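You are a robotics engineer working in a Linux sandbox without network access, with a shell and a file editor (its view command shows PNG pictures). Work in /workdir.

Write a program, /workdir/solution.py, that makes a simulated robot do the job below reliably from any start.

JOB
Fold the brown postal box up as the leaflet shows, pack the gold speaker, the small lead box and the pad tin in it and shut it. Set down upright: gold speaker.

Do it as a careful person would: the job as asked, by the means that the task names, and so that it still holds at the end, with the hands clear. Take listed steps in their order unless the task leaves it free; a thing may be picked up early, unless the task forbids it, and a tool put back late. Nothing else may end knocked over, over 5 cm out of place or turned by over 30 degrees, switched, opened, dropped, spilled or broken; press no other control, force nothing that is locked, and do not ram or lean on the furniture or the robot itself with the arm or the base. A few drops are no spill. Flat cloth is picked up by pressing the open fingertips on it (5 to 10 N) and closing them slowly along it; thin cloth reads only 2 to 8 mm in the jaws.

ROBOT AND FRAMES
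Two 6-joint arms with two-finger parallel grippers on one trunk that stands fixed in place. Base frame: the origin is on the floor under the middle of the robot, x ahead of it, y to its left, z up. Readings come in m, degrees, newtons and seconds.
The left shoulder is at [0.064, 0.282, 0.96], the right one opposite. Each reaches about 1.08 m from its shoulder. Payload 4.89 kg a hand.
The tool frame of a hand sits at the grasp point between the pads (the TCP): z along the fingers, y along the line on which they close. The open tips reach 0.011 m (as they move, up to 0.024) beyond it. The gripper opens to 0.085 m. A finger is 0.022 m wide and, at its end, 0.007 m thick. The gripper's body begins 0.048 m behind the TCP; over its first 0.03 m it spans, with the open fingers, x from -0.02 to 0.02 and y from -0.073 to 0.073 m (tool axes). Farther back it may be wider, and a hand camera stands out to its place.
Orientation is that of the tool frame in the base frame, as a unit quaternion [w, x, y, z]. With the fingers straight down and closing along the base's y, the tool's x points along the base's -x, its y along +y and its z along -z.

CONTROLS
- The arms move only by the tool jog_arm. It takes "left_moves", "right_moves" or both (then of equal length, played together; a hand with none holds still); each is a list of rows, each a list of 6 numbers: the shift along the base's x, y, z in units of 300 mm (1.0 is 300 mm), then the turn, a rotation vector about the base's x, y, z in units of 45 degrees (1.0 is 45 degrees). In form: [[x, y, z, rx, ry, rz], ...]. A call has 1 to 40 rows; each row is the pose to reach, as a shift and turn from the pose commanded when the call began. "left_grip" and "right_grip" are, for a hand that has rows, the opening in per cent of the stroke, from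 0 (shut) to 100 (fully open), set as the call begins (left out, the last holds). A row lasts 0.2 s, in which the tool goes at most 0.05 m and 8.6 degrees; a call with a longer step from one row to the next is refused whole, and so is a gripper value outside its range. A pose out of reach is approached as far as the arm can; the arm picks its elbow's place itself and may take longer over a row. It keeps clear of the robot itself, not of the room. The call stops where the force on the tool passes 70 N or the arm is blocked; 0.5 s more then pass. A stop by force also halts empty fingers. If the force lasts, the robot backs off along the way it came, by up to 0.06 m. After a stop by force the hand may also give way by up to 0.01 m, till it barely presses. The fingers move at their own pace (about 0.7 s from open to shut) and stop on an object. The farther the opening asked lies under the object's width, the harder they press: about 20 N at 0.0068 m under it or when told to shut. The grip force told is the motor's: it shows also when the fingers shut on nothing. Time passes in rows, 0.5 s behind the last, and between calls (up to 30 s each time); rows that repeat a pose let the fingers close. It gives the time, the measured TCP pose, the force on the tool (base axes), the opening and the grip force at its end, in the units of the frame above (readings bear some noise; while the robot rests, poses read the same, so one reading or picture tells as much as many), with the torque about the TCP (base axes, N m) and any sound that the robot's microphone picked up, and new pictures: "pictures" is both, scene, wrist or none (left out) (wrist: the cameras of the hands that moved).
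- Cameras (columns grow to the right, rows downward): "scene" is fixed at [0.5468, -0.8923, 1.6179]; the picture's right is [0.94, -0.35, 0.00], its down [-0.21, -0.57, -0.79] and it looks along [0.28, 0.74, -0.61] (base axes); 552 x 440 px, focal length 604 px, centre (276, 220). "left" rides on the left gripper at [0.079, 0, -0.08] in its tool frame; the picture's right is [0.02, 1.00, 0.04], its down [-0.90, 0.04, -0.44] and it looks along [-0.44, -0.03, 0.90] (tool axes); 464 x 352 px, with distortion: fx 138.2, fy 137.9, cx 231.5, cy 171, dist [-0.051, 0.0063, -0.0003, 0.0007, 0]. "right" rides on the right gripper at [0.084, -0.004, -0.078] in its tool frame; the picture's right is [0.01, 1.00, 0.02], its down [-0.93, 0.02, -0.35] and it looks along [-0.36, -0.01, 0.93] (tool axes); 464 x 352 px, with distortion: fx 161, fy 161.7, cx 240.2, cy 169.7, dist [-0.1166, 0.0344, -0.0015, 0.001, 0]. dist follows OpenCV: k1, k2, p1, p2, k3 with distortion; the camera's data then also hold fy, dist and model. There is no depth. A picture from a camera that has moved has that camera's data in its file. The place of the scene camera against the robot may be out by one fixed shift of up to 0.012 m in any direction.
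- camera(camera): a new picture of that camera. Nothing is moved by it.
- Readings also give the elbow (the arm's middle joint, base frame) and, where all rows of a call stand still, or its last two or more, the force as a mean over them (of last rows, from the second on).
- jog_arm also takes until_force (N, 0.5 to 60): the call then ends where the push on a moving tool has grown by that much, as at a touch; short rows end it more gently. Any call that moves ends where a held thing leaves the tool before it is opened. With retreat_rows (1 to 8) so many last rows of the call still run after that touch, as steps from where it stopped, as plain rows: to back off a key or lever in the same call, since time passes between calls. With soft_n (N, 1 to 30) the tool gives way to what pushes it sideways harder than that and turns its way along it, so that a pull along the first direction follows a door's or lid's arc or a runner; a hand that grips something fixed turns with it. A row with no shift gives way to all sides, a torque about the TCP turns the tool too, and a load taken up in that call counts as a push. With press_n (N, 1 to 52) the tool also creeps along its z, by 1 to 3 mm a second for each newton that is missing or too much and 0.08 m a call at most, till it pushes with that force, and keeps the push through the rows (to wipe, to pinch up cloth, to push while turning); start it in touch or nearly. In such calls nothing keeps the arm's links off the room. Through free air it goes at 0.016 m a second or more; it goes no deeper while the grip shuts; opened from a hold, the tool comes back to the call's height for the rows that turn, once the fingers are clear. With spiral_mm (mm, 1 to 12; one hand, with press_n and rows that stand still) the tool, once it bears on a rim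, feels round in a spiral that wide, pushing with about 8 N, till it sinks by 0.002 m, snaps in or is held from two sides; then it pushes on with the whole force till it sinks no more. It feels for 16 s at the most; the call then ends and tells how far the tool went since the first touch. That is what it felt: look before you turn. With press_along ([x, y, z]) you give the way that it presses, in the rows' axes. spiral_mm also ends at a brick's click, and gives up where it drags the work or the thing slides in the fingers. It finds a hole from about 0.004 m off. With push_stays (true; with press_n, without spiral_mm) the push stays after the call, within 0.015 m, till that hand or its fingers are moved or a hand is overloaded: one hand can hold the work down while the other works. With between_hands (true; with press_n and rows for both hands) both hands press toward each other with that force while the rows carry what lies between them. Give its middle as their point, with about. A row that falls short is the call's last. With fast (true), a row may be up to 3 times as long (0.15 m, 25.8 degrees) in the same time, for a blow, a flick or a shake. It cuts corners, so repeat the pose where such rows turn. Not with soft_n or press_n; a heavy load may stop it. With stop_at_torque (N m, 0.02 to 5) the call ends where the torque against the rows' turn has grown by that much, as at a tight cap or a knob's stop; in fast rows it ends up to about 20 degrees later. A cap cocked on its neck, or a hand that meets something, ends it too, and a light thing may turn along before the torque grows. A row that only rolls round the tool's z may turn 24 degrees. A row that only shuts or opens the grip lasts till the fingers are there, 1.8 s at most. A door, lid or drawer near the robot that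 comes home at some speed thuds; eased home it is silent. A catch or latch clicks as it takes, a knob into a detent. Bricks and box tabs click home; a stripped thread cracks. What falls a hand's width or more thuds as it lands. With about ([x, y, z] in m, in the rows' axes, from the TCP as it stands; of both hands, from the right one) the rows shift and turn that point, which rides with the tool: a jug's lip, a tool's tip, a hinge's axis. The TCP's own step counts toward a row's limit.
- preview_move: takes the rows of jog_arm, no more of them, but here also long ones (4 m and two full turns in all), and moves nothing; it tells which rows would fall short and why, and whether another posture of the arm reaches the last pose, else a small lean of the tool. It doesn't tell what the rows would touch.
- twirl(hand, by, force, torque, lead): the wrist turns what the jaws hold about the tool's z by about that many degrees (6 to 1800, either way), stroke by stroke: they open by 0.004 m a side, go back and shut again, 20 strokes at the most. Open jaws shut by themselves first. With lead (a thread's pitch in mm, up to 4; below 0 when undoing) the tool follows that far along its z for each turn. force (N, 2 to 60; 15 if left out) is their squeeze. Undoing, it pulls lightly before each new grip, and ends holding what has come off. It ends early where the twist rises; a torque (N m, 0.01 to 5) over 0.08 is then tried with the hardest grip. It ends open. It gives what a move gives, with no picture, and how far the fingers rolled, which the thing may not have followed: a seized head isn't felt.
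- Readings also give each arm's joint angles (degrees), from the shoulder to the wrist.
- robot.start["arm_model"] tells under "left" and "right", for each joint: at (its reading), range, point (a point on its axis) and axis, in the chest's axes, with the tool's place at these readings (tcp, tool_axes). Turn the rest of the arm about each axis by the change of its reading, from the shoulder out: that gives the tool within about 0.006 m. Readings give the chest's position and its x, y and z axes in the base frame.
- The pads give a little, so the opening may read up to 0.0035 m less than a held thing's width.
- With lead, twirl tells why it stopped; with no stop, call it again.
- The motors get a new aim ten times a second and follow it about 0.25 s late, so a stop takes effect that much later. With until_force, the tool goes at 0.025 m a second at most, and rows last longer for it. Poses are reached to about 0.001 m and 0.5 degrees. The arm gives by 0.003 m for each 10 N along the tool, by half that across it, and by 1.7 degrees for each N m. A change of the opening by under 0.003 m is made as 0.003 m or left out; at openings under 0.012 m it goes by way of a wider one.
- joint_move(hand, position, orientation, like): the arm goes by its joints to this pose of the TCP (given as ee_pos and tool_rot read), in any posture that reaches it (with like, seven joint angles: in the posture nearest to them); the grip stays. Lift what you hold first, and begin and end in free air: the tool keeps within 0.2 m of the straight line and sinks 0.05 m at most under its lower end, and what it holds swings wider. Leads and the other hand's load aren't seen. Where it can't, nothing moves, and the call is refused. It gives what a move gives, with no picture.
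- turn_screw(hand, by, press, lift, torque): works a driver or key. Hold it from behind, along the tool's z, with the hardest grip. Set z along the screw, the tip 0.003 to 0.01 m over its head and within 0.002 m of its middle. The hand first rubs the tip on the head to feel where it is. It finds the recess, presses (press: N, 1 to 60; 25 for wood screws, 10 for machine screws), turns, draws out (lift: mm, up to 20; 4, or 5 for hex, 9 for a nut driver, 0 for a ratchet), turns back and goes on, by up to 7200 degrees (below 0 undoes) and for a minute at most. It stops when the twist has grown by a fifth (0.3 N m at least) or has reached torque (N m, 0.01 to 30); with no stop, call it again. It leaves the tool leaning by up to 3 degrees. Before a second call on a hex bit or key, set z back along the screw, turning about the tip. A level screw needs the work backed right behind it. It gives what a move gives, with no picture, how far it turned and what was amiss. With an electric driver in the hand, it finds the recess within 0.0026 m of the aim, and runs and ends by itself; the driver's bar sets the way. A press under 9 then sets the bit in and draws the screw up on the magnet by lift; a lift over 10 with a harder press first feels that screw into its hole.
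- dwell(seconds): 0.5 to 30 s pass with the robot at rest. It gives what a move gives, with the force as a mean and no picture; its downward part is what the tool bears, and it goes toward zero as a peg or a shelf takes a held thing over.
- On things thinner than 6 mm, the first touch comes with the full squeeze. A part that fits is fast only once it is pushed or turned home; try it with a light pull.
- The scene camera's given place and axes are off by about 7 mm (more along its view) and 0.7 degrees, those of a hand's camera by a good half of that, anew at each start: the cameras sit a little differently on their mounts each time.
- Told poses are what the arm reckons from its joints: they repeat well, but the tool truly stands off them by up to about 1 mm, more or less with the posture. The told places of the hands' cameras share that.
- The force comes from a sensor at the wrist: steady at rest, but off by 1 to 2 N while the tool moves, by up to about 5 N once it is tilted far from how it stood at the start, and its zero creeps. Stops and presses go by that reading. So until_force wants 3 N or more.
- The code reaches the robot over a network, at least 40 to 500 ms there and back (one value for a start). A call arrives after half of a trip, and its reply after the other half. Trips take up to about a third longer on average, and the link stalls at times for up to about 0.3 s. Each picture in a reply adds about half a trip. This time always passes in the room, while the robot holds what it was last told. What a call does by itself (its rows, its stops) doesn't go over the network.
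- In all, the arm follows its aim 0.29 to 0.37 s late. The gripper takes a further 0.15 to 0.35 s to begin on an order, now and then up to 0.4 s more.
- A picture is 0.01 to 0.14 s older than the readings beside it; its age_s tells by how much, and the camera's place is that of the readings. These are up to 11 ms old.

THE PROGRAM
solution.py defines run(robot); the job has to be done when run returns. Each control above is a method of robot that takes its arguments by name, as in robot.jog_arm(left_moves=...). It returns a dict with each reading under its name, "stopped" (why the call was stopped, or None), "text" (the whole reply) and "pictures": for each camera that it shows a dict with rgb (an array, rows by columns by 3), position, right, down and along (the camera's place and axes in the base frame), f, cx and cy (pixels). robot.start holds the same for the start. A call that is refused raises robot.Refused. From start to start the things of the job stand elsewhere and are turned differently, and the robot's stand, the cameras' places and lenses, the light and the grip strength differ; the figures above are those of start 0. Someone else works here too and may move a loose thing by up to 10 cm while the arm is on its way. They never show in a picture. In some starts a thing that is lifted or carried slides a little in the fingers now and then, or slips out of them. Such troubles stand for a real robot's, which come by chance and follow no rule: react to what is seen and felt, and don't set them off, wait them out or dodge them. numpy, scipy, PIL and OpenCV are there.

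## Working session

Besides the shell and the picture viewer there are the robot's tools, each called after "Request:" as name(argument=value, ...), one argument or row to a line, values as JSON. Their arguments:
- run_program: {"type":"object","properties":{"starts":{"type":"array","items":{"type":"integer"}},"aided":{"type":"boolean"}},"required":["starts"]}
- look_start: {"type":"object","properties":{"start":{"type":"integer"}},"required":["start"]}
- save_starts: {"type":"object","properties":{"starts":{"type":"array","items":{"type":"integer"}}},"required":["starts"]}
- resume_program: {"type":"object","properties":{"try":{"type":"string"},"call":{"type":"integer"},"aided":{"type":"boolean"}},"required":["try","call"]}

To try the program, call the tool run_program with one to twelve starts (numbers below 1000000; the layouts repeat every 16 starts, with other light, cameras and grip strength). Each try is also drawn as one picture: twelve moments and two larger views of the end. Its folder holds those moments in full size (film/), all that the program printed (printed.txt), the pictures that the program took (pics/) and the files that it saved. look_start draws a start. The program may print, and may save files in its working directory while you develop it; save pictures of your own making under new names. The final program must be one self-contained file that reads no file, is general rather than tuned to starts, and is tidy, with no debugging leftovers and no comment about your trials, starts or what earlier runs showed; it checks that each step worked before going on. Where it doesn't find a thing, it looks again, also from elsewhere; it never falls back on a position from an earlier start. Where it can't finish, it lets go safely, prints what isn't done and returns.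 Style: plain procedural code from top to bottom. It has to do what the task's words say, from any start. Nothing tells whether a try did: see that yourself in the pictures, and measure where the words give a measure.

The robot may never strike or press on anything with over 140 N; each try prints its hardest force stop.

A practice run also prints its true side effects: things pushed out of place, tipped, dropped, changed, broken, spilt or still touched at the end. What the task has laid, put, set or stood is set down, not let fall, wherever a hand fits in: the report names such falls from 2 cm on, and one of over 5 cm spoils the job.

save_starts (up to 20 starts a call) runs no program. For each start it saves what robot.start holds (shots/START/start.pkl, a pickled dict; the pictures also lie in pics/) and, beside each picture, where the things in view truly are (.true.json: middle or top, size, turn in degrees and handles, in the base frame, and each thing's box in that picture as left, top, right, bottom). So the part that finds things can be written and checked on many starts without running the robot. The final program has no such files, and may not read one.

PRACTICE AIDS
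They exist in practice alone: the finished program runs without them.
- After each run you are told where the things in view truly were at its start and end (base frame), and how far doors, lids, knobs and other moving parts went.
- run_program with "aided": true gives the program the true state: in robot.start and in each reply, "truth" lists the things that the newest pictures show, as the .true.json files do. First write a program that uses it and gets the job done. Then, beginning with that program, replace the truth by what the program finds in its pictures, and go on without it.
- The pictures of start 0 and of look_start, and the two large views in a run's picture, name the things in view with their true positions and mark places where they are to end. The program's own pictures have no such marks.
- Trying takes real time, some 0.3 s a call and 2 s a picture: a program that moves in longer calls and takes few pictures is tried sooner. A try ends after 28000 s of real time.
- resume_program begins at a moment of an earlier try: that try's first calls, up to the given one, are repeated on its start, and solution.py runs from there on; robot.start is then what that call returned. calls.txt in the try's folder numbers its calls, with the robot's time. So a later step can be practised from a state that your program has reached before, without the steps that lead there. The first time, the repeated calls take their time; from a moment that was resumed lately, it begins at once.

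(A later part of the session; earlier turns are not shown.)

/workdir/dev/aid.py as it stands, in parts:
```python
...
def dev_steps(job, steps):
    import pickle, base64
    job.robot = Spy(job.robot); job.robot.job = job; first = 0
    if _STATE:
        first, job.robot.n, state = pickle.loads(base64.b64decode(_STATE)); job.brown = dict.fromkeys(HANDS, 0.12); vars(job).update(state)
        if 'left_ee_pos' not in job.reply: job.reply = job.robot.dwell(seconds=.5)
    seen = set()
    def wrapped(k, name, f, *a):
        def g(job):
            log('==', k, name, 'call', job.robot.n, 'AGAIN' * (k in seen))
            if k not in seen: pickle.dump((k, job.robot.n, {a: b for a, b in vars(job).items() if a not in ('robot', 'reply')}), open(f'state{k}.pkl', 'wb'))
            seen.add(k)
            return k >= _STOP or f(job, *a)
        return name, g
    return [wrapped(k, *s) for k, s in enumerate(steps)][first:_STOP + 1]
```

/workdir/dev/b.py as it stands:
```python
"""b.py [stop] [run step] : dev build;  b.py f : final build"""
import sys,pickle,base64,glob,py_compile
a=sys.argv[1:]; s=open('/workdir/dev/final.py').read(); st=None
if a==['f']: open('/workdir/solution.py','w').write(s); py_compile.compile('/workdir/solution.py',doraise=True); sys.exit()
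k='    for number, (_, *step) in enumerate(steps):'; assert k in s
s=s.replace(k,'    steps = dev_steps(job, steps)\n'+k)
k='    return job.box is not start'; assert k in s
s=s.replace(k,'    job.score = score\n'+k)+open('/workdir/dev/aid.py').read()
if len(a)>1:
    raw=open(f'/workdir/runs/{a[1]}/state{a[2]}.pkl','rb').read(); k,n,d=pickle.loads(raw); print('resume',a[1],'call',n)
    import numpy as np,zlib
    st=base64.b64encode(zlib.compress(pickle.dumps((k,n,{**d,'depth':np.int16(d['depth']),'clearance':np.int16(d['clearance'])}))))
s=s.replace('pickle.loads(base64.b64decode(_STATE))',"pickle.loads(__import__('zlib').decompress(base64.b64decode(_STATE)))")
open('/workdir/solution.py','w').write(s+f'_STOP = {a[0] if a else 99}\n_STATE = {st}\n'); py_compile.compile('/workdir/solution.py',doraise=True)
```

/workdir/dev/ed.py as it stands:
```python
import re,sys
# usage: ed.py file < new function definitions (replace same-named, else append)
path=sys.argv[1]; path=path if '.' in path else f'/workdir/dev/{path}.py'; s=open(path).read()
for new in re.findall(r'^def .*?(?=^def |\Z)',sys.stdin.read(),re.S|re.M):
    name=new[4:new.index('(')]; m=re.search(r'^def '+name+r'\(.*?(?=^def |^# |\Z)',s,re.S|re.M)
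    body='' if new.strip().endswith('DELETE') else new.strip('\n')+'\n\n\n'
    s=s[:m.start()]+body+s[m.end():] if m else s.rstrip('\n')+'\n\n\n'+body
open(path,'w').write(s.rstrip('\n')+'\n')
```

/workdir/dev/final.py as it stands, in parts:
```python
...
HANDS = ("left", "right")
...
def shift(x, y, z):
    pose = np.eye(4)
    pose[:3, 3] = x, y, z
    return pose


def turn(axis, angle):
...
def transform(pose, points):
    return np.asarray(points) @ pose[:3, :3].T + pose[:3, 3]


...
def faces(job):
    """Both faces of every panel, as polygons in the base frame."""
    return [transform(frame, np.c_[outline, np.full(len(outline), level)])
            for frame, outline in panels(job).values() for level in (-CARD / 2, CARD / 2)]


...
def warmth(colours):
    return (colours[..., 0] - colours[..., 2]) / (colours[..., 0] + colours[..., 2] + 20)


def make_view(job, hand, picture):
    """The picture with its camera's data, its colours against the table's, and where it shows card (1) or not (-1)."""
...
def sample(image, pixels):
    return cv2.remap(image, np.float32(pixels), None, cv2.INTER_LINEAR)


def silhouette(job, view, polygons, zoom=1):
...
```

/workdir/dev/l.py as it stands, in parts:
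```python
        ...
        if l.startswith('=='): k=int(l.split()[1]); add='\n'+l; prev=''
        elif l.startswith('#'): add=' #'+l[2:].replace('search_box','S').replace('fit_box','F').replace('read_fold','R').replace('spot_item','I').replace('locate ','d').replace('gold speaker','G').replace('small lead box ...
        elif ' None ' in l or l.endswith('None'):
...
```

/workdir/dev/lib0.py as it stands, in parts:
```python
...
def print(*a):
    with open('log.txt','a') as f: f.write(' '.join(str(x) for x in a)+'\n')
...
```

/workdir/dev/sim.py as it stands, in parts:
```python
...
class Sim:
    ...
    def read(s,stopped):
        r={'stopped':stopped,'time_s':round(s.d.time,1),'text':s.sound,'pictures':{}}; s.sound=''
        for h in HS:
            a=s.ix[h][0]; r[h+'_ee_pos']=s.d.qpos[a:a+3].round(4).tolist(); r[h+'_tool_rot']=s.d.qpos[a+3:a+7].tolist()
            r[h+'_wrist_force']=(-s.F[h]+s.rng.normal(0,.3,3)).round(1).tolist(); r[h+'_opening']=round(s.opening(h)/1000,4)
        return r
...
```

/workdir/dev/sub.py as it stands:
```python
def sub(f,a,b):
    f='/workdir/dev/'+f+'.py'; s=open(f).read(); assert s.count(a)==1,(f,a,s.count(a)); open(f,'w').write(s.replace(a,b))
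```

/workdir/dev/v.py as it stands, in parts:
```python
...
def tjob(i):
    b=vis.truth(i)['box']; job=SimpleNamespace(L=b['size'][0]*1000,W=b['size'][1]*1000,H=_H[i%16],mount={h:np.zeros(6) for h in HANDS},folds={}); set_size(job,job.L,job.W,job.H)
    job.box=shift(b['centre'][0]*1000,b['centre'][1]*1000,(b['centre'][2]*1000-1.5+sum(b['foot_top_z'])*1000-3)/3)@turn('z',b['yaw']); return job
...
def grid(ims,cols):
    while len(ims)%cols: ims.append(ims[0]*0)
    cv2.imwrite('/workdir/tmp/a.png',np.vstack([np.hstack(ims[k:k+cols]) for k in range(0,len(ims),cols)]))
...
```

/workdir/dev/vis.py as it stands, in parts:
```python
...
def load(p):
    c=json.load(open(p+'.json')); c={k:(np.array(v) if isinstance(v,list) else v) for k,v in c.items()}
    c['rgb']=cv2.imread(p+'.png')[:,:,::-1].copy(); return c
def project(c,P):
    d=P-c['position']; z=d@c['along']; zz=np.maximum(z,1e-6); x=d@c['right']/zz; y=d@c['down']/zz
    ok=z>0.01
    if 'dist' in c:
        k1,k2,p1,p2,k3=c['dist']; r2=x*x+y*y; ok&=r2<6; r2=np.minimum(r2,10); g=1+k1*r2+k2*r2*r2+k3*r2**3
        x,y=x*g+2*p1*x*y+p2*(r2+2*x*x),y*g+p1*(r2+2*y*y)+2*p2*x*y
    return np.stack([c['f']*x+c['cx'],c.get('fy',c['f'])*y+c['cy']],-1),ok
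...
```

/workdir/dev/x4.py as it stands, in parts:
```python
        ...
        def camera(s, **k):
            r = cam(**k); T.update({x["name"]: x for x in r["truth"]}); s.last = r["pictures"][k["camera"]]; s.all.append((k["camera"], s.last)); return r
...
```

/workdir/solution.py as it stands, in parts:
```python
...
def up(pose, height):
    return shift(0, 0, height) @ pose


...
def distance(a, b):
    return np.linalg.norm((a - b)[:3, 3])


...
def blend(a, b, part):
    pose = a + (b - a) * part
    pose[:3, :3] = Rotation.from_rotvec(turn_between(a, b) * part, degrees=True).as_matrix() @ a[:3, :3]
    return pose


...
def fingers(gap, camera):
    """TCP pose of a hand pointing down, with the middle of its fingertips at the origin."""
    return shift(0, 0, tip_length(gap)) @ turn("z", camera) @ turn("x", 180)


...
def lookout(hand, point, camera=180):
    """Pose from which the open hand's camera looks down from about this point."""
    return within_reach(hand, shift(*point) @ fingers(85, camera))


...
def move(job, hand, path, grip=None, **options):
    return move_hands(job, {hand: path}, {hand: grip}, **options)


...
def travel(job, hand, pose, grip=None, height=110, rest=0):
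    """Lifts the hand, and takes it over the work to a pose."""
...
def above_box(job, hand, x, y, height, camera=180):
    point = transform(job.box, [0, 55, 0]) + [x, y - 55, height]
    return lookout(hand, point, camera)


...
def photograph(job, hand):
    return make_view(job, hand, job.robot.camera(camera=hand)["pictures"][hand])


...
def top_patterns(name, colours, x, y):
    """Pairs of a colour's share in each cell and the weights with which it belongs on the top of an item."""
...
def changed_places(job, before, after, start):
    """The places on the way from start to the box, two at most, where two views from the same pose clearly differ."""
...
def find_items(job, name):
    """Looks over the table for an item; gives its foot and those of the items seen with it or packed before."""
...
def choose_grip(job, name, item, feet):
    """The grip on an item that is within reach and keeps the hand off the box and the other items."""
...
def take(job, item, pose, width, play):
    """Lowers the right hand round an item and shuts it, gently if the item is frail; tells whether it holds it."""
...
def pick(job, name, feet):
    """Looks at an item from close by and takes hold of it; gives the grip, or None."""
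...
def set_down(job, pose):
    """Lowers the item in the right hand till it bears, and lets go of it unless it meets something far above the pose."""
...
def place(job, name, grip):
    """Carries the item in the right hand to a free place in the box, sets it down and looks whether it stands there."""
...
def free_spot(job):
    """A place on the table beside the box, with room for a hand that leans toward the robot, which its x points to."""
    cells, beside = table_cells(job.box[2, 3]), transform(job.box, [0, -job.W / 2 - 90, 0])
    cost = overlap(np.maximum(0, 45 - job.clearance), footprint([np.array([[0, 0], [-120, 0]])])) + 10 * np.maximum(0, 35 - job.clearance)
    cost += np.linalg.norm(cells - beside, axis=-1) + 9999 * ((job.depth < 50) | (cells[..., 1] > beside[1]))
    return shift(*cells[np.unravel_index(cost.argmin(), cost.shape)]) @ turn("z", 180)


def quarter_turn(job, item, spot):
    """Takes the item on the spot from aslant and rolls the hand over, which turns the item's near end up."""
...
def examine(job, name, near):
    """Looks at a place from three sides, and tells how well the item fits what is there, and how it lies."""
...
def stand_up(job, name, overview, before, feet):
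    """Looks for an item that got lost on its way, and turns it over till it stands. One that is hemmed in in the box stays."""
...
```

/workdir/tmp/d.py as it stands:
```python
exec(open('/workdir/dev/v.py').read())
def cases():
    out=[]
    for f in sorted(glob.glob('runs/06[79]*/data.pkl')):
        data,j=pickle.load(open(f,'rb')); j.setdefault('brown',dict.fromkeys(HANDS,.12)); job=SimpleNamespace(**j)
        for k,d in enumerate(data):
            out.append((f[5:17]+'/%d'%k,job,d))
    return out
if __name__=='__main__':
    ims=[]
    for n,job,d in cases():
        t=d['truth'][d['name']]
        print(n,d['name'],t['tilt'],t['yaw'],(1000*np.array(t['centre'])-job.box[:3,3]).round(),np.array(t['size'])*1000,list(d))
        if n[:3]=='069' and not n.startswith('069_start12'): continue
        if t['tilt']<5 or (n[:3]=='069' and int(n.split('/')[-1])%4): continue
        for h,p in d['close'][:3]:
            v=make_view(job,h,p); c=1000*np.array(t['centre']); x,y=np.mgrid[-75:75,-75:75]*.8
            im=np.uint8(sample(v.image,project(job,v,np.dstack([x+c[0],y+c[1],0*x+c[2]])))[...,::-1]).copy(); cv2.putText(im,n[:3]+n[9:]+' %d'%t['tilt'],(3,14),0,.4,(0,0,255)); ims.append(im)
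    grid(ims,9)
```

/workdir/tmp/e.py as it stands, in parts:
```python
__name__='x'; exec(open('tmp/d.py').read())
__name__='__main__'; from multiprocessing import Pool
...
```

```bash
cd /workdir && for r in 070 071; do echo $r; awk '/^== 6/{f=1} /^== 7/{f=0} f' runs/${r}_start123/log.txt | grep -E "^==|read_fold|press.* L |lift_edge|photograph" | sed -E 's/ r \[.*//; s/photograph.* (rw[0-9]+).*/\1/; s/photograph.*/-/' | cut -c1-60 | awk '{printf "%s | ", $0} END{print ""}'; done; echo; grep -h "read_fold ('wing', 1)" runs/0[5-7]*/log.txt | awk '{print $NF}' | sort -n | uniq -c | awk '{printf "%s:%s ", $2,$1}'; echo;  grep -h "read_fold ('wing', -1)" runs/0[5-7]*/log.txt | awk '{print $NF}' | sort -n | uniq -c | awk '{printf "%s:%s ", $2,$1}'; echo; grep -h "read_fold flap" runs/0[5-7]*/log.txt | awk '{print $NF}' | sort -n | uniq -c | awk '{printf "%s:%s ", $2,$1}'; echo;  grep -h "read_fold ('side" runs/0[5-7]*/log.txt | awk '{print $NF}' | sort -n | uniq -c | awk '{printf "%s:%s ", $2,$1}'; echo
```

```text
070
== 6 fold the lid's wings and flap call 198  | 207 - | 209 press 484.4 L [-1,-1,8] e[-1,0,-6] | 210 lift_edge 485.7 L e[0,0,3] | 211 press 487.3 L [-2,0,4] e[10,0,2] | 212 press 488.7 L [-3,0,8] e[0,0,3] | 213 press 490.1 L [-4,-1,8] e[-1,1,3] | 214 press 491.5 L [-6,1,11] e[-1,1,3] | 215 lift_edge 494.9 L e[18,0,37] | 216 lift_edge 497.4 L e[-29,2,2] | 223 - | # read_fold ('wing', -1) 45 | 229 - | # read_fold ('wing', -1) 45 | 235 - | # read_fold ('wing', -1) 50 | 240 - | 241 - | == 6 fold the lid's wings and flap call 241 AGAIN | 249 - | 251 press 581.2 L [-1,-1,7] e[0,0,-6] | 252 lift_edge 582.4 L [-2,-1,4] e[0,0,3] | 253 press 584.0 L [-6,0,5] e[9,0,2] | 254 press 585.4 L [-10,1,5] e[-2,0,1] | 255 lift_edge 588.8 L [-7,1,4] e[17,0,41] | 256 lift_edge 590.2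 L e[-26,1,0] | 263 - | # read_fold ('wing', -1) 100 | 265 press 612.1 L [0,0,4] e[1,0,-6] | 266 lift_edge 613.3 L [1,1,4] e[-1,0,3] | 267 press 614.9 L [3,-2,3] e[-10,0,2] | 268 press 616.3 L [10,-1,1] e[1,0,2] | 269 lift_edge 619.7 L [6,-1,4] e[-18,1,43] | 270 lift_edge 621.1 L e[26,-1,0] | 277 rw96 | # read_fold ('wing', 1) 100 | 279 press 644.1 L [0,0,5] e[-1,0,-6] | 280 lift_edge 645.4 L [1,-1,4] e[-1,0,3] | 281 press 647.0 L [1,1,2] e[-1,-10,2] | 282 press 648.4 L [-1,4,2] e[0,-2,2] | 283 press 649.8 L [-1,7,2] e[0,1,2] | 284 lift_edge 653.2 L [-1,3,-1] e[-1,-18,39] | 285 lift_edge 654.6 L e[1,27,2] | 292 rw96 | # read_fold flap 55 | 
071
== 6 fold the lid's wings and flap call 196  | 205 - | 207 press 486.7 L [-3,0,11] e[-2,0,-6] | 208 lift_edge 487.9 L [-1,0,4] e[-1,0,3] | 209 press 489.5 L [-3,-1,3] e[9,0,0] | 210 press 490.9 L [-8,1,4] e[-2,0,0] | 211 lift_edge 494.3 L [-11,0,9] e[15,0,38] | 212 lift_edge 495.8 L e[-28,0,-1] | 219 - | # read_fold ('wing', -1) 100 | 221 press 517.5 L [0,0,5] e[0,0,-6] | 222 lift_edge 518.8 L [1,-2,5] e[-2,0,2] | 223 press 520.4 L [7,-1,2] e[-10,0,2] | 224 lift_edge 523.8 L e[-22,1,41] | 225 lift_edge 525.2 L e[24,-1,-4] | 232 - | # read_fold ('wing', 1) 65 | 238 - | # read_fold ('wing', 1) 65 | 244 - | # read_fold ('wing', 1) 65 | 249 - | 250 - | == 6 fold the lid's wings and flap call 250 AGAIN | 258 - | 264 - | # read_fold ('wing', 1) 55 | 270 - | # read_fold ('wing', 1) 55 | 276 - | # read_fold ('wing', 1) 55 | 281 - | 282 - | == 6 fold the lid's wings and flap call 282 AGAIN | 290 - | 296 - | # read_fold ('wing', 1) 35 | 302 - | # read_fold ('wing', 1) 35 | 308 - | # read_fold ('wing', 1) 35 | 313 - | 314 - | == 6 fold the lid's wings and flap call 314 AGAIN | 322 - | 324 press 763.8 L [0,0,5] e[0,-1,-6] | 325 lift_edge 765.0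 L [1,-1,4] e[-1,0,3] | 326 press 766.6 L [4,0,3] e[-10,0,2] | 327 press 768.0 L [8,-1,2] e[0,-1,2] | 328 lift_edge 771.5 L [6,0,4] e[-19,0,41] | 329 lift_edge 772.9 L e[25,-2,-1] | 336 rw96 | # read_fold ('wing', 1) 100 | 338 press 795.9 L [-3,1,7] e[-1,0,-6] | 339 lift_edge 797.1 L [-1,0,5] e[-1,-1,3] | 340 press 798.7 L [0,2,5] e[-1,-10,1] | 341 press 800.1 L [0,2,5] e[-1,-2,1] | 342 press 801.5 L [0,6,4] | 343 lift_edge 805.0 L [0,3,0] e[-2,-19,36] | 344 lift_edge 806.6 L e[0,27,1] | 351 rw96 | # read_fold flap 55 | 

35:3 55:3 65:3 100:59 105:1 
45:2 50:1 100:60 
55:58 60:1 
0:4 85:50 90:74 
```

```bash
cd /workdir && ls -d runs/*/pics 2>/dev/null | wc -l; ls shots | wc -l; ls shots/3 shots/3/pics; cat > tmp/h.py <<'E'
__name__='x'; exec(open('tmp/d.py').read())
ims=[]
for n,job,d in cases():
    t=d['truth'][d['name']]
    if d['name']!='gold speaker' or t['tilt']>20 or n.endswith('/3'): continue
    o=[]
    for h,p in d['close']:
        v=make_view(job,h,p); c=1000*np.array(t['centre'])+[0,0,25]; x,y=np.mgrid[-60:60,-60:60]*.8
        px=project(job,v,np.dstack([x+c[0],y+c[1],0*x+c[2]])); col=sample(v.colours,px); raw=sample(v.image,px); m=np.hypot(x,y)<19
        o.append('%s t%s'%(np.median(raw[m],0).astype(int),np.percentile(warmth(150*col[m]),[10,50,90])))
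        im=np.uint8(raw[...,::-1]).copy(); cv2.putText(im,n[9:],(3,14),0,.4,(0,0,255)); ims.append(im)
    card=v.colours[(v.card>0)]
    print(n,job.white['right'].astype(int),'card',np.median(card,0),np.percentile(warmth(150*card),[50,90]),*o)
grid(ims,12)
E
python3 tmp/h.py
```

```text
0
32
shots/3:
pics
start.pkl

shots/3/pics:
000_left.json
000_left.png
000_left.true.json
000_right.json
000_right.png
000_right.true.json
000_scene.json
000_scene.png
000_scene.true.json
067_start111/0 [189 208 199] card [1.15 0.97 0.77] [0.19 0.19] [167 139  52] t[0.4  0.48 0.49] [157 128  47] t[0.47 0.49 0.5 ] [151 123  45] t[0.47 0.49 0.5 ]
067_start126/0 [208 241 253] card [0.98 0.8  0.67] [0.17 0.19] [254 238 126] t[0.27 0.39 0.43] [157 134  65] t[0.42 0.43 0.44] [154 130  64] t[0.42 0.43 0.44]
067_start129/0 [152 170 171] card [0.95 0.81 0.63] [0.19 0.2 ] [189 166  71] t[0.45 0.46 0.47] [120 103  40] t[0.45 0.47 0.49] [100  86  33] t[0.45 0.47 0.48]
067_start90//0 [177 207 223] card [0.83 0.7  0.55] [0.18 0.2 ] [219 198  95] t[0.42 0.45 0.45] [154 137  62] t[0.45 0.46 0.46] [108  95  41] t[0.44 0.45 0.46]
069_start120/1 [190 206 243] card [0.96 0.81 0.6 ] [0.21 0.23] [131 106  41] t[0.51 0.52 0.53] [157 127  50] t[0.51 0.53 0.54] [235 196  89] t[0.49 0.5  0.52]
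069_start126/1 [207 240 253] card [0.97 0.79 0.65] [0.18 0.19] [143 121  59] t[0.42 0.43 0.44] [171 144  70] t[0.43 0.44 0.45] [253 227 122] t[0.35 0.4  0.42]
069_start149/1 [150 158 166] card [0.91 0.75 0.57] [0.2  0.26] [94 74 30] t[0.46 0.47 0.48] [120  94  40] t[0.46 0.47 0.48] [168 135  63] t[0.44 0.45 0.46]
069_start153/1 [203 237 228] card [1.06 0.89 0.75] [0.16 0.17] [145 127  62] t[0.38 0.39 0.39] [154 136  66] t[0.37 0.39 0.4 ] [254 241 134] t[0.28 0.34 0.38]
```

View /workdir/tmp/a.png

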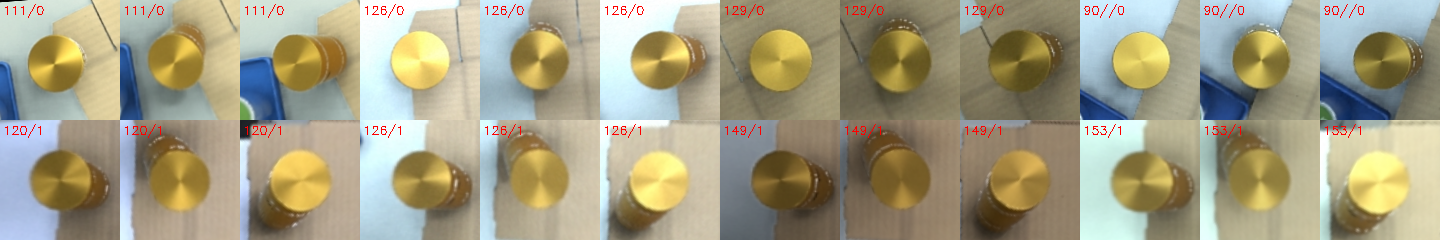

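Request:
save_starts(
  starts=[900,901,902,903,904,905,906,907,908,909,910,911,912,913,914,915,916,917,918,153],
)

```text
shots/900: start.pkl, pics/000_scene.true.json, pics/000_right.true.json, pics/000_left.true.json
shots/901: start.pkl, pics/000_scene.true.json, pics/000_right.true.json, pics/000_left.true.json
shots/902: start.pkl, pics/000_scene.true.json, pics/000_right.true.json, pics/000_left.true.json
shots/903: start.pkl, pics/000_scene.true.json, pics/000_right.true.json, pics/000_left.true.json
shots/904: start.pkl, pics/000_scene.true.json, pics/000_right.true.json, pics/000_left.true.json
shots/905: start.pkl, pics/000_scene.true.json, pics/000_right.true.json, pics/000_left.true.json
shots/906: start.pkl, pics/000_scene.true.json, pics/000_right.true.json, pics/000_left.true.json
shots/907: start.pkl, pics/000_scene.true.json, pics/000_right.true.json, pics/000_left.true.json
shots/908: start.pkl, pics/000_scene.true.json, pics/000_right.true.json, pics/000_left.true.json
shots/909: start.pkl, pics/000_scene.true.json, pics/000_right.true.json, pics/000_left.true.json
shots/910: start.pkl, pics/000_scene.true.json, pics/000_right.true.json, pics/000_left.true.json
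shots/911: start.pkl, pics/000_scene.true.json, pics/000_right.true.json, pics/000_left.true.json
shots/912: start.pkl, pics/000_scene.true.json, pics/000_right.true.json, pics/000_left.true.json
shots/913: start.pkl, pics/000_scene.true.json, pics/000_right.true.json, pics/000_left.true.json
shots/914: start.pkl, pics/000_scene.true.json, pics/000_right.true.json, pics/000_left.true.json
shots/915: start.pkl, pics/000_scene.true.json, pics/000_right.true.json, pics/000_left.true.json
shots/916: start.pkl, pics/000_scene.true.json, pics/000_right.true.json, pics/000_left.true.json
shots/917: start.pkl, pics/000_scene.true.json, pics/000_right.true.json, pics/000_left.true.json
shots/918: start.pkl, pics/000_scene.true.json, pics/000_right.true.json, pics/000_left.true.json
shots/153: start.pkl, pics/000_scene.true.json, pics/000_right.true.json, pics/000_left.true.json
```

```bash
cd /workdir && cat dev/vis.py | head -30; cat > tmp/h.py <<'E'
exec(open('/workdir/dev/v.py').read())
rows=[]
for i in sorted(map(int,os.listdir('shots'))):
    P=pickle.load(open(f'shots/{i}/start.pkl','rb'))['pictures']
    for h in HANDS:
        T=json.load(open(f'shots/{i}/pics/000_{h}.true.json')); T=T if isinstance(T,list) else T['things']; T={t['name']:t for t in T}
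        try: job=tjob(i)
        except Exception: continue
        job.white={}; job.brown=dict.fromkeys(HANDS,.07); job.tone=dict.fromkeys(HANDS,.095); v=make_view(job,h,P[h])
        tones=warmth(150*v.colours)[silhouette(job,v,faces(job))*v.card>0]
        if len(tones)<300: continue
        r=dict(i=i,h=h[0],white=job.white[h].max(),tone=np.median(tones))
        def cols(n,pts):
            t=T[n]; c=1000*np.array(t['centre'])+[0,0,500*t['size'][2]]; p=transform(shift(*c)@turn('z',t['yaw']),pts); loc=transform(np.linalg.inv(v.pose),c)
            if abs(loc[0])>.9*loc[2] or loc[1]>.25*loc[2] or loc[1]<-.9*loc[2]: raise KeyError
            return sample(v.colours,project(job,v,p[None]))[0]
        g=np.array([(x,y,0) for x in range(-14,15,2) for y in range(-14,15,2)])
        try: r['gold']=np.median(warmth(150*cols('gold speaker',g*.8)))
        except KeyError: pass
        try: c=cols('pad tin',g); r['g/r'],r['g/b']=np.median(c[:,1]/c[:,0]),np.median(c[:,1]/c[:,2])
        except KeyError: pass
        try: c=cols('small lead box',g*[.8,.3,1]-[0,14.5,0]); r['o']=np.median(c[:,1]/c[:,0]); r['o2']=np.median((c[:,0]-c[:,1])/(c[:,1]-c[:,2]))
        except KeyError: pass
        c=np.median(v.colours[silhouette(job,v,faces(job))*v.card>0],0); r['co']=c[1]/c[0]; r['co2']=(c[0]-c[1])/(c[1]-c[2])
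        rows.append(r)
for k in 'tone','gold','g/r','g/b','o','o2','co','co2':
    a=np.array([r[k] for r in rows if k in r]); print(k,len(a),np.percentile(a,[0,5,25,50,75,95,100]))
print(np.percentile([r['gold']/r['tone'] for r in rows if 'gold' in r],[0,5,50,100]))
for r in sorted(rows,key=lambda r:r['tone'])[:14]: print({k:round(float(x),2) if k not in 'ih' else x for k,x in r.items()})
E
python3 tmp/h.py
```

```text
import numpy as np, cv2, json, pickle
def load(p):
    c=json.load(open(p+'.json')); c={k:(np.array(v) if isinstance(v,list) else v) for k,v in c.items()}
    c['rgb']=cv2.imread(p+'.png')[:,:,::-1].copy(); return c
def project(c,P):
    d=P-c['position']; z=d@c['along']; zz=np.maximum(z,1e-6); x=d@c['right']/zz; y=d@c['down']/zz
    ok=z>0.01
    if 'dist' in c:
        k1,k2,p1,p2,k3=c['dist']; r2=x*x+y*y; ok&=r2<6; r2=np.minimum(r2,10); g=1+k1*r2+k2*r2*r2+k3*r2**3
        x,y=x*g+2*p1*x*y+p2*(r2+2*x*x),y*g+p1*(r2+2*y*y)+2*p2*x*y
    return np.stack([c['f']*x+c['cx'],c.get('fy',c['f'])*y+c['cy']],-1),ok
def rect(c,o,yaw,xr,yr,res):
    a=np.radians(yaw); X,Y=np.meshgrid(np.arange(xr[0],xr[1],res),np.arange(yr[1],yr[0],-res))
    P=np.stack([o[0]+X*np.cos(a)-Y*np.sin(a),o[1]+X*np.sin(a)+Y*np.cos(a),o[2]+0*X],-1)
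    uv,ok=project(c,P); uv[~ok]=-10
    return cv2.remap(c['rgb'],uv[...,0].astype('f4'),uv[...,1].astype('f4'),cv2.INTER_CUBIC)
def truth(i):
    seen={}
    for c in ['scene','left','right']:
        for t in json.load(open(f'/workdir/shots/{i}/pics/000_{c}.true.json'))['things']: seen[t['name'].replace('brown postal box','').strip() or 'box']=t
    return seen
tone 104 [0.1  0.14 0.17 0.19 0.2  0.23 0.25]
gold 29 [0.4  0.4  0.43 0.47 0.51 0.53 0.57]
g/r 42 [1.09 1.1  1.15 1.18 1.21 1.24 1.26]
g/b 42 [1.18 1.25 1.32 1.36 1.43 1.49 1.51]
o 39 [0.59 0.63 0.69 0.73 0.88 0.91 0.94]
o2 39 [-3.37  1.05  1.41  1.73  1.98  2.77  7.5 ]
co 104 [0.8  0.81 0.84 0.85 0.87 0.89 0.94]
co2 104 [0.45 0.54 0.63 0.75 0.9  1.17 1.53]
[2.16 2.21 2.36 2.68]
{'i': 153, 'h': 'r', 'white': 181.0, 'tone': 0.1, 'co': 0.94, 'co2': 0.51}
{'i': 16, 'h': 'l', 'white': 181.0, 'tone': 0.12, 'co': 0.88, 'co2': 1.13}
{'i': 0, 'h': 'l', 'white': 205.0, 'tone': 0.13, 'co': 0.89, 'co2': 0.91}
{'i': 905, 'h': 'r', 'white': 185.0, 'tone': 0.14, 'co': 0.89, 'co2': 0.84}
{'i': 912, 'h': 'r', 'white': 188.0, 'tone': 0.14, 'co': 0.88, 'co2': 0.87}
{'i': 9, 'h': 'r', 'white': 175.0, 'tone': 0.14, 'co': 0.88, 'co2': 0.86}
{'i': 9, 'h': 'l', 'white': 178.0, 'tone': 0.15, 'co': 0.87, 'co2': 0.94}
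{'i': 11, 'h': 'l', 'white': 230.0, 'tone': 0.15, 'co': 0.89, 'co2': 0.63}
{'i': 0, 'h': 'r', 'white': 164.0, 'tone': 0.15, 'co': 0.88, 'co2': 0.82}
{'i': 24, 'h': 'r', 'white': 171.0, 'tone': 0.15, 'co': 0.9, 'co2': 0.54}
{'i': 25, 'h': 'r', 'white': 153.0, 'tone': 0.16, 'co': 0.88, 'co2': 0.67}
{'i': 3, 'h': 'l', 'white': 254.0, 'tone': 0.16, 'co': 0.85, 'co2': 1.03}
{'i': 28, 'h': 'l', 'white': 254.0, 'tone': 0.16, 'co': 0.85, 'co2': 0.99}
{'i': 30, 'h': 'l', 'white': 236.0, 'tone': 0.16, 'co': 0.9, 'co2': 0.48}
```

```bash
cd /workdir && python3 - <<'E'
import sys; sys.path.insert(0,'/workdir/dev')
from sub import sub
sub('final','def stand_up(job, name, overview, before, feet):','def recover(job, name, overview, before, feet):')
sub('final','''    card = np.where((warmth(150 * colours) > job.brown[hand]) & (colours[..., 0] > 0.2), 1, -1 * (colours.max(-1) > 0.4))
''','''    brown = (warmth(150 * colours) > min(0.12, 0.75 * job.tone[hand])) & (colours[..., 0] > 0.2)
    card = np.where(brown, 1, -1 * (colours.max(-1) > 0.4))
''')
sub('final','''def match_edges(''','''def learn_tone(job, views):
    """Notes how warm the card looks in each camera."""
    for view in views:
        tones = warmth(150 * view.colours)[silhouette(job, view, faces(job)) * view.card > 0]
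        if len(tones) > 500:
            job.tone[view.hand] = np.median(tones)


def match_edges(''')
sub('final','''            for view in views[1:]:
                tones = warmth(150 * view.colours)[silhouette(job, view, faces(job)) * view.card > 0]
                job.brown[view.hand] = min(0.12, 0.75 * np.median(tones)) if len(tones) > 500 else 0.12
''','''            learn_tone(job, views)
''')
sub('final','job.white, job.brown = {}, dict.fromkeys(HANDS, 0.07)','job.white, job.tone = {}, dict.fromkeys(HANDS, 0.095)')
sub('final','''        return False
    move(job, "left", [up(shift(*job.box[:3, 3]) @ fingers(0, 180), 15)], 0, rest=3)''','''        return False
    learn_tone(job, views)
    move(job, "left", [up(shift(*job.box[:3, 3]) @ fingers(0, 180), 15)], 0, rest=3)''')
sub('final','def top_patterns(name, colours, x, y):','def top_patterns(name, colours, tone, x, y):')
sub('final','(tint > 0.38)','(tint > 1.8 * tone)')
sub('final','(green > 1.08 * red) & (green > 1.12 * blue)','(green > (1 + 0.4 * tone) * red) & (green > (1 + 0.6 * tone) * blue)')
sub('final','(green < 0.8 * red)','(green < (1 - 1.05 * tone) * red)')
sub('final','patterns = top_patterns(name, colours, x *','patterns = top_patterns(name, colours, tone, x *')
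sub('final','    cell = span / 70\n','    cell, tone = span / 70, np.clip(job.tone[view.hand], 0.14, 0.2)\n')
sub('final','        if job.folds.get(name, 0) < 30:\n','        if job.folds.get(name, 0) <= expected - 20:\n')
E
python3 dev/ed.py final <<'E'
def recover(job, name, overview, before, feet):
    """Finds an item that got lost on its way, and turns it over till it stands. One that is hemmed in in the box stays."""
    travel(job, "right", overview, 85, 285, rest=1)
    places, spot = changed_places(job, before, photograph(job, "right"), feet[name]), free_spot(job)
    for least in 0.42, 0.3, 0.3, 0.3:
        fits = [fit for fit in (examine(job, name, near) for near in places)
                if fit.score > least and all(distance(fit.foot, feet[other]) > 20 for other in feet if other != name)]
        if not fits:
            return find_items(job, name)
        item = max(fits, key=lambda fit: fit.score)
        feet = feet | {name: item.foot}
        grip = choose_grip(job, name, item, feet)
        x, y, _ = transform(np.linalg.inv(job.box), item.foot[:3, 3])
        if grip.play < 10 and abs(x) < job.L / 2 and abs(y) < job.W / 2 and (item.upright or name != "gold speaker"):
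            job.packed[name] = item.foot
        if item.upright or name in job.packed:
            return feet
        if not take(job, item, grip.foot @ grip.hold, grip.width, grip.play):
            break
        pose = spot @ np.linalg.inv(item.foot) @ job.aim["right"]
        travel(job, "right", up(pose, 25))
        if not (set_down(job, pose) and quarter_turn(job, item, spot)):
            break
        places = [spot[:3, 3]]
    return {}


def pack(job, name):
    """Finds an item, picks it up and sets it into the box."""
    travel(job, "left", above_box(job, "left", 0, 290, 260))
    feet = recover(job, name, *job.lifted[name]) if name in job.lifted else find_items(job, name)
    if not feet or name in job.packed:
        return name in job.packed
    overview = lookout("right", blend(feet[name], job.box, 0.5)[:3, 3] + [0, 0, 285])
    travel(job, "right", overview, rest=1)
    before = photograph(job, "right")
    grip = pick(job, name, feet)
    if grip is None:
        return False
    job.lifted[name] = overview, before, feet
    return place(job, name, grip)
E
sed -i 's/job.brown = dict.fromkeys(HANDS, 0.12)/job.tone = dict.fromkeys(HANDS, 0.18)/' dev/aid.py
python3 dev/b.py f; python3 dev/lint.py; grep -n "brown" solution.py; python3 dev/b.py 99
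```

```text
unused: ['run']
349:    brown = (warmth(150 * colours) > min(0.12, 0.75 * job.tone[hand])) & (colours[..., 0] > 0.2)
350:    card = np.where(brown, 1, -1 * (colours.max(-1) > 0.4))
```

Request:
run_program(
  starts=[158,159,160,161,162,163,164,165,166,167,168,169],
)

```text
start 158: the program ran to its end; ended at 679 s after 321 calls; force stops 0; side effects: none; picture: runs/073_start158/film.png
truly, at the start (base frame, m): brown postal box middle [0.379, 0.193, 0.743], turned -85.0 degrees; gold speaker middle [0.316, -0.17, 0.77], turned -6.0 degrees; brown postal box inside top [0.38, 0.193, 0.744], turned -85.0 degrees; small lead box middle [0.386, -0.154, 0.76], turned 2.0 degrees; pad tin middle [0.439, -0.115, 0.757], turned 21.0 degrees; postal box leaflet middle [0.865, 0.26, 0.874], turned -86.0 degrees; brown postal box left lid wing middle [0.547, 0.325, 0.743], turned to 0.0 degrees (shut 90.0, open 0.0); brown postal box lid flap middle [0.634, 0.214, 0.743], turned to -0.0 degrees (shut 90.0, open 0.0); order tray middle [0.383, -0.135, 0.747], turned 114.0 degrees; brown postal box lid middle [0.553, 0.207, 0.743], turned to -0.0 degrees (shut 90.0, open 0.0); brown postal box left back ear middle [0.454, 0.33, 0.743], turned to 0.0 degrees (shut 90.0, open 0.0); spray bottle middle [0.877, -0.131, 0.876], turned -55.0 degrees; brown postal box back wall middle [0.469, 0.2, 0.743], turned to -0.0 degrees (shut 90.0, open 0.0); brown postal box right back ear middle [0.476, 0.07, 0.743], turned to 0.0 degrees (shut 90.0, open 0.0); brown postal box right lid wing middle [0.566, 0.09, 0.743], turned to 0.0 degrees (shut 90.0, open 0.0); brown postal box left side middle [0.368, 0.323, 0.743], turned to -0.0 degrees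 (shut 90.0, open 0.0)
truly, at the end (base frame, m): brown postal box wall top middle [0.532, 0.166, 0.803], turned to 80.1 degrees (shut 90.0, open 0.0); brown postal box lid middle [0.533, 0.23, 0.8], turned to 93.9 degrees (shut 90.0, open 0.0); brown postal box inner wall middle [0.532, 0.17, 0.774], turned to 99.1 degrees (shut 90.0, open 0.0); brown postal box front wall middle [0.532, 0.162, 0.773], turned to 89.6 degrees (shut 90.0, open 0.0); brown postal box lid flap middle [0.532, 0.174, 0.773], turned to 86.0 degrees (shut 90.0, open 0.0); brown postal box right side middle [0.634, 0.221, 0.773], turned to 89.6 degrees (shut 90.0, open 0.0); brown postal box left lid wing middle [0.439, 0.229, 0.779], turned to 94.2 degrees (shut 90.0, open 0.0); brown postal box back wall middle [0.534, 0.284, 0.773], turned to 88.0 degrees (shut 90.0, open 0.0); brown postal box left side middle [0.432, 0.225, 0.773], turned to 89.6 degrees (shut 90.0, open 0.0); postal box leaflet middle [0.865, 0.26, 0.874], turned -86.0 degrees; order tray middle [0.383, -0.135, 0.747], turned 114.0 degrees; spray bottle middle [0.877, -0.131, 0.876], turned -55.0 degrees
truly, parts that move: brown postal box left lid wing turns from 90 (shut) to 0 (open) degrees: 0 at the start, 0 to 172 on the way, 94.2 at the end; brown postal box lid flap turns from 90 (shut) to 0 (open) degrees: -0 at the start, -22.4 to 108.6 on the way, 86 at the end; brown postal box lid turns from 90 (shut) to 0 (open) degrees: -0 at the start, -0 to 93.9 on the way, 93.9 at the end; brown postal box left back ear turns from 90 (shut) to 0 (open) degrees: 0 at the start, -72.1 to 152.5 on the way, 89.8 at the end; brown postal box back wall turns from 90 (shut) to 0 (open) degrees: -0 at the start, -0.5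 to 90.5 on the way, 88 at the end; brown postal box right back ear turns from 90 (shut) to 0 (open) degrees: 0 at the start, -69.3 to 151.8 on the way, 89.8 at the end; brown postal box right lid wing turns from 90 (shut) to 0 (open) degrees: 0 at the start, 0 to 172 on the way, 94.2 at the end; brown postal box left side turns from 90 (shut) to 0 (open) degrees: -0 at the start, -0 to 159.3 on the way, 89.6 at the end

start 159: the program ran to its end; ended at 686 s after 318 calls; force stops 0; side effects: none; picture: runs/073_start159/film.png
truly, at the start (base frame, m): brown postal box middle [0.505, 0.265, 0.734], turned -64.0 degrees; gold speaker middle [0.596, -0.143, 0.76], turned -105.0 degrees; brown postal box inside top [0.507, 0.266, 0.735], turned -64.0 degrees; small lead box middle [0.566, -0.072, 0.751], turned 71.0 degrees; pad tin middle [0.562, 0.006, 0.749], turned -163.0 degrees; brown postal box left back ear middle [0.533, 0.421, 0.734], turned to 0.0 degrees (shut 90.0, open 0.0); brown postal box left side middle [0.449, 0.38, 0.734], turned to -0.0 degrees (shut 90.0, open 0.0); brown postal box back wall middle [0.595, 0.309, 0.734], turned to -0.0 degrees (shut 90.0, open 0.0); spray bottle middle [0.832, -0.267, 0.867], turned -165.0 degrees; order tray middle [0.581, -0.087, 0.738], turned -170.0 degrees; brown postal box left lid wing middle [0.632, 0.455, 0.734], turned to 0.0 degrees (shut 90.0, open 0.0); brown postal box lid middle [0.68, 0.35, 0.734], turned to -0.0 degrees (shut 90.0, open 0.0); brown postal box left front ear middle [0.365, 0.339, 0.734], turned to -0.0 degrees (shut 90.0, open 0.0); brown postal box front wall middle [0.416, 0.221, 0.734], turned to -0.0 degrees (shut 90.0, open 0.0); brown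 postal box wall top middle [0.384, 0.205, 0.734], turned to -0.0 degrees (shut 90.0, open 0.0); brown postal box right back ear middle [0.646, 0.191, 0.734], turned to 0.0 degrees (shut 90.0, open 0.0)
truly, at the end (base frame, m): brown postal box wall top middle [0.54, 0.219, 0.797], turned to 89.6 degrees (shut 90.0, open 0.0); brown postal box lid middle [0.542, 0.291, 0.795], turned to 93.8 degrees (shut 90.0, open 0.0); brown postal box front wall middle [0.54, 0.216, 0.766], turned to 89.6 degrees (shut 90.0, open 0.0); brown postal box inner wall middle [0.54, 0.223, 0.766], turned to 89.8 degrees (shut 90.0, open 0.0); brown postal box lid flap middle [0.541, 0.228, 0.765], turned to 86.1 degrees (shut 90.0, open 0.0); brown postal box right side middle [0.639, 0.281, 0.766], turned to 89.6 degrees (shut 90.0, open 0.0); brown postal box left lid wing middle [0.453, 0.291, 0.771], turned to 96.7 degrees (shut 90.0, open 0.0); brown postal box back wall middle [0.544, 0.352, 0.766], turned to 88.5 degrees (shut 90.0, open 0.0); brown postal box left side middle [0.446, 0.287, 0.766], turned to 89.6 degrees (shut 90.0, open 0.0); order tray middle [0.581, -0.088, 0.738], turned -170.0 degrees; postal box leaflet middle [0.982, 0.147, 0.865], turned -97.0 degrees
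truly, parts that move: brown postal box left back ear turns from 90 (shut) to 0 (open) degrees: 0 at the start, -72.8 to 154.3 on the way, 89.5 at the end; brown postal box left side turns from 90 (shut) to 0 (open) degrees: -0 at the start, -0 to 159.7 on the way, 89.6 at the end; brown postal box back wall turns from 90 (shut) to 0 (open) degrees: -0 at the start, -0.6 to 90.4 on the way, 88.5 at the end; brown postal box left lid wing turns from 90 (shut) to 0 (open) degrees: 0 at the start, 0 to 172 on the way, 96.7 at the end; brown postal box lid turns from 90 (shut) to 0 (open) degrees: -0 at the start, -0 to 93.8 on the way, 93.8 at the end; brown postal box left front ear turns from 90 (shut) to 0 (open) degrees: -0 at the start, -72.8 to 155.2 on the way, 89.6 at the end; brown postal box front wall turns from 90 (shut) to 0 (open) degrees: -0 at the start, -0.2 to 90.4 on the way, 89.6 at the end; brown postal box wall top turns from 90 (shut) to 0 (open) degrees: -0 at the start, -0.1 to 92.5 on the way, 89.6 at the end

start 160: the program ran to its end; ended at 762 s after 342 calls; force stops 0; side effects: none; picture: runs/073_start160/film.png
truly, at the start (base frame, m): brown postal box middle [0.802, 0.245, 0.74], turned -25.0 degrees; gold speaker middle [0.851, -0.245, 0.768], turned 43.0 degrees; brown postal box inside top [0.803, 0.247, 0.741], turned -25.0 degrees; small lead box middle [0.845, -0.144, 0.758], turned -14.0 degrees; pad tin middle [0.846, -0.035, 0.755], turned 138.0 degrees; brown postal box left side middle [0.689, 0.298, 0.74], turned to -0.0 degrees (shut 90.0, open 0.0); brown postal box left back ear middle [0.727, 0.38, 0.74], turned to 0.0 degrees (shut 90.0, open 0.0); brown postal box left front ear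 middle [0.651, 0.217, 0.74], turned to -0.0 degrees (shut 90.0, open 0.0); brown postal box left lid wing middle [0.779, 0.462, 0.74], turned to 0.0 degrees (shut 90.0, open 0.0); brown postal box back wall middle [0.842, 0.331, 0.74], turned to -0.0 degrees (shut 90.0, open 0.0); brown postal box front wall middle [0.762, 0.16, 0.74], turned to -0.0 degrees (shut 90.0, open 0.0); brown postal box wall top middle [0.748, 0.129, 0.74], turned to 0.0 degrees (shut 90.0, open 0.0); brown postal box lid middle [0.88, 0.412, 0.74], turned to -0.0 degrees (shut 90.0, open 0.0); brown postal box inner wall middle [0.734, 0.099, 0.74], turned to 0.0 degrees (shut 90.0, open 0.0)
truly, at the end (base frame, m): brown postal box wall top middle [0.733, 0.063, 0.801], turned to 89.9 degrees (shut 90.0, open 0.0); brown postal box lid middle [0.737, 0.131, 0.798], turned to 94.6 degrees (shut 90.0, open 0.0); brown postal box front wall middle [0.733, 0.06, 0.77], turned to 89.5 degrees (shut 90.0, open 0.0); brown postal box inner wall middle [0.734, 0.067, 0.771], turned to 89.4 degrees (shut 90.0, open 0.0); brown postal box lid flap middle [0.734, 0.071, 0.769], turned to 85.3 degrees (shut 90.0, open 0.0); brown postal box right side middle [0.831, 0.119, 0.77], turned to 89.7 degrees (shut 90.0, open 0.0); brown postal box left lid wing middle [0.649, 0.133, 0.775], turned to 95.7 degrees (shut 90.0, open 0.0); brown postal box back wall middle [0.739, 0.189, 0.77], turned to 88.2 degrees (shut 90.0, open 0.0); brown postal box left side middle [0.642, 0.128, 0.77], turned to 89.7 degrees (shut 90.0, open 0.0); order tray middle [0.852, -0.14, 0.745], turned 177.0 degrees
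truly, parts that move: brown postal box left side turns from 90 (shut) to 0 (open) degrees: -0 at the start, -0 to 158.5 on the way, 89.7 at the end; brown postal box left back ear turns from 90 (shut) to 0 (open) degrees: 0 at the start, -69.5 to 154.3 on the way, 89.5 at the end; brown postal box left front ear turns from 90 (shut) to 0 (open) degrees: -0 at the start, -69.8 to 154.3 on the way, 89.6 at the end; brown postal box left lid wing turns from 90 (shut) to 0 (open) degrees: 0 at the start, 0 to 172 on the way, 95.7 at the end; brown postal box back wall turns from 90 (shut) to 0 (open) degrees: -0 at the start, -1 to 90.4 on the way, 88.2 at the end; brown postal box front wall turns from 90 (shut) to 0 (open) degrees: -0 at the start, -0.9 to 90.4 on the way, 89.5 at the end; brown postal box wall top turns from 90 (shut) to 0 (open) degrees: 0 at the start, -0.2 to 97.3 on the way, 89.9 at the end; brown postal box lid turns from 90 (shut) to 0 (open) degrees: -0 at the start, -0 to 94.6 on the way, 94.6 at the end

start 161: the program ran to its end; ended at 695 s after 332 calls; force stops 0; side effects: none; picture: runs/073_start161/film.png
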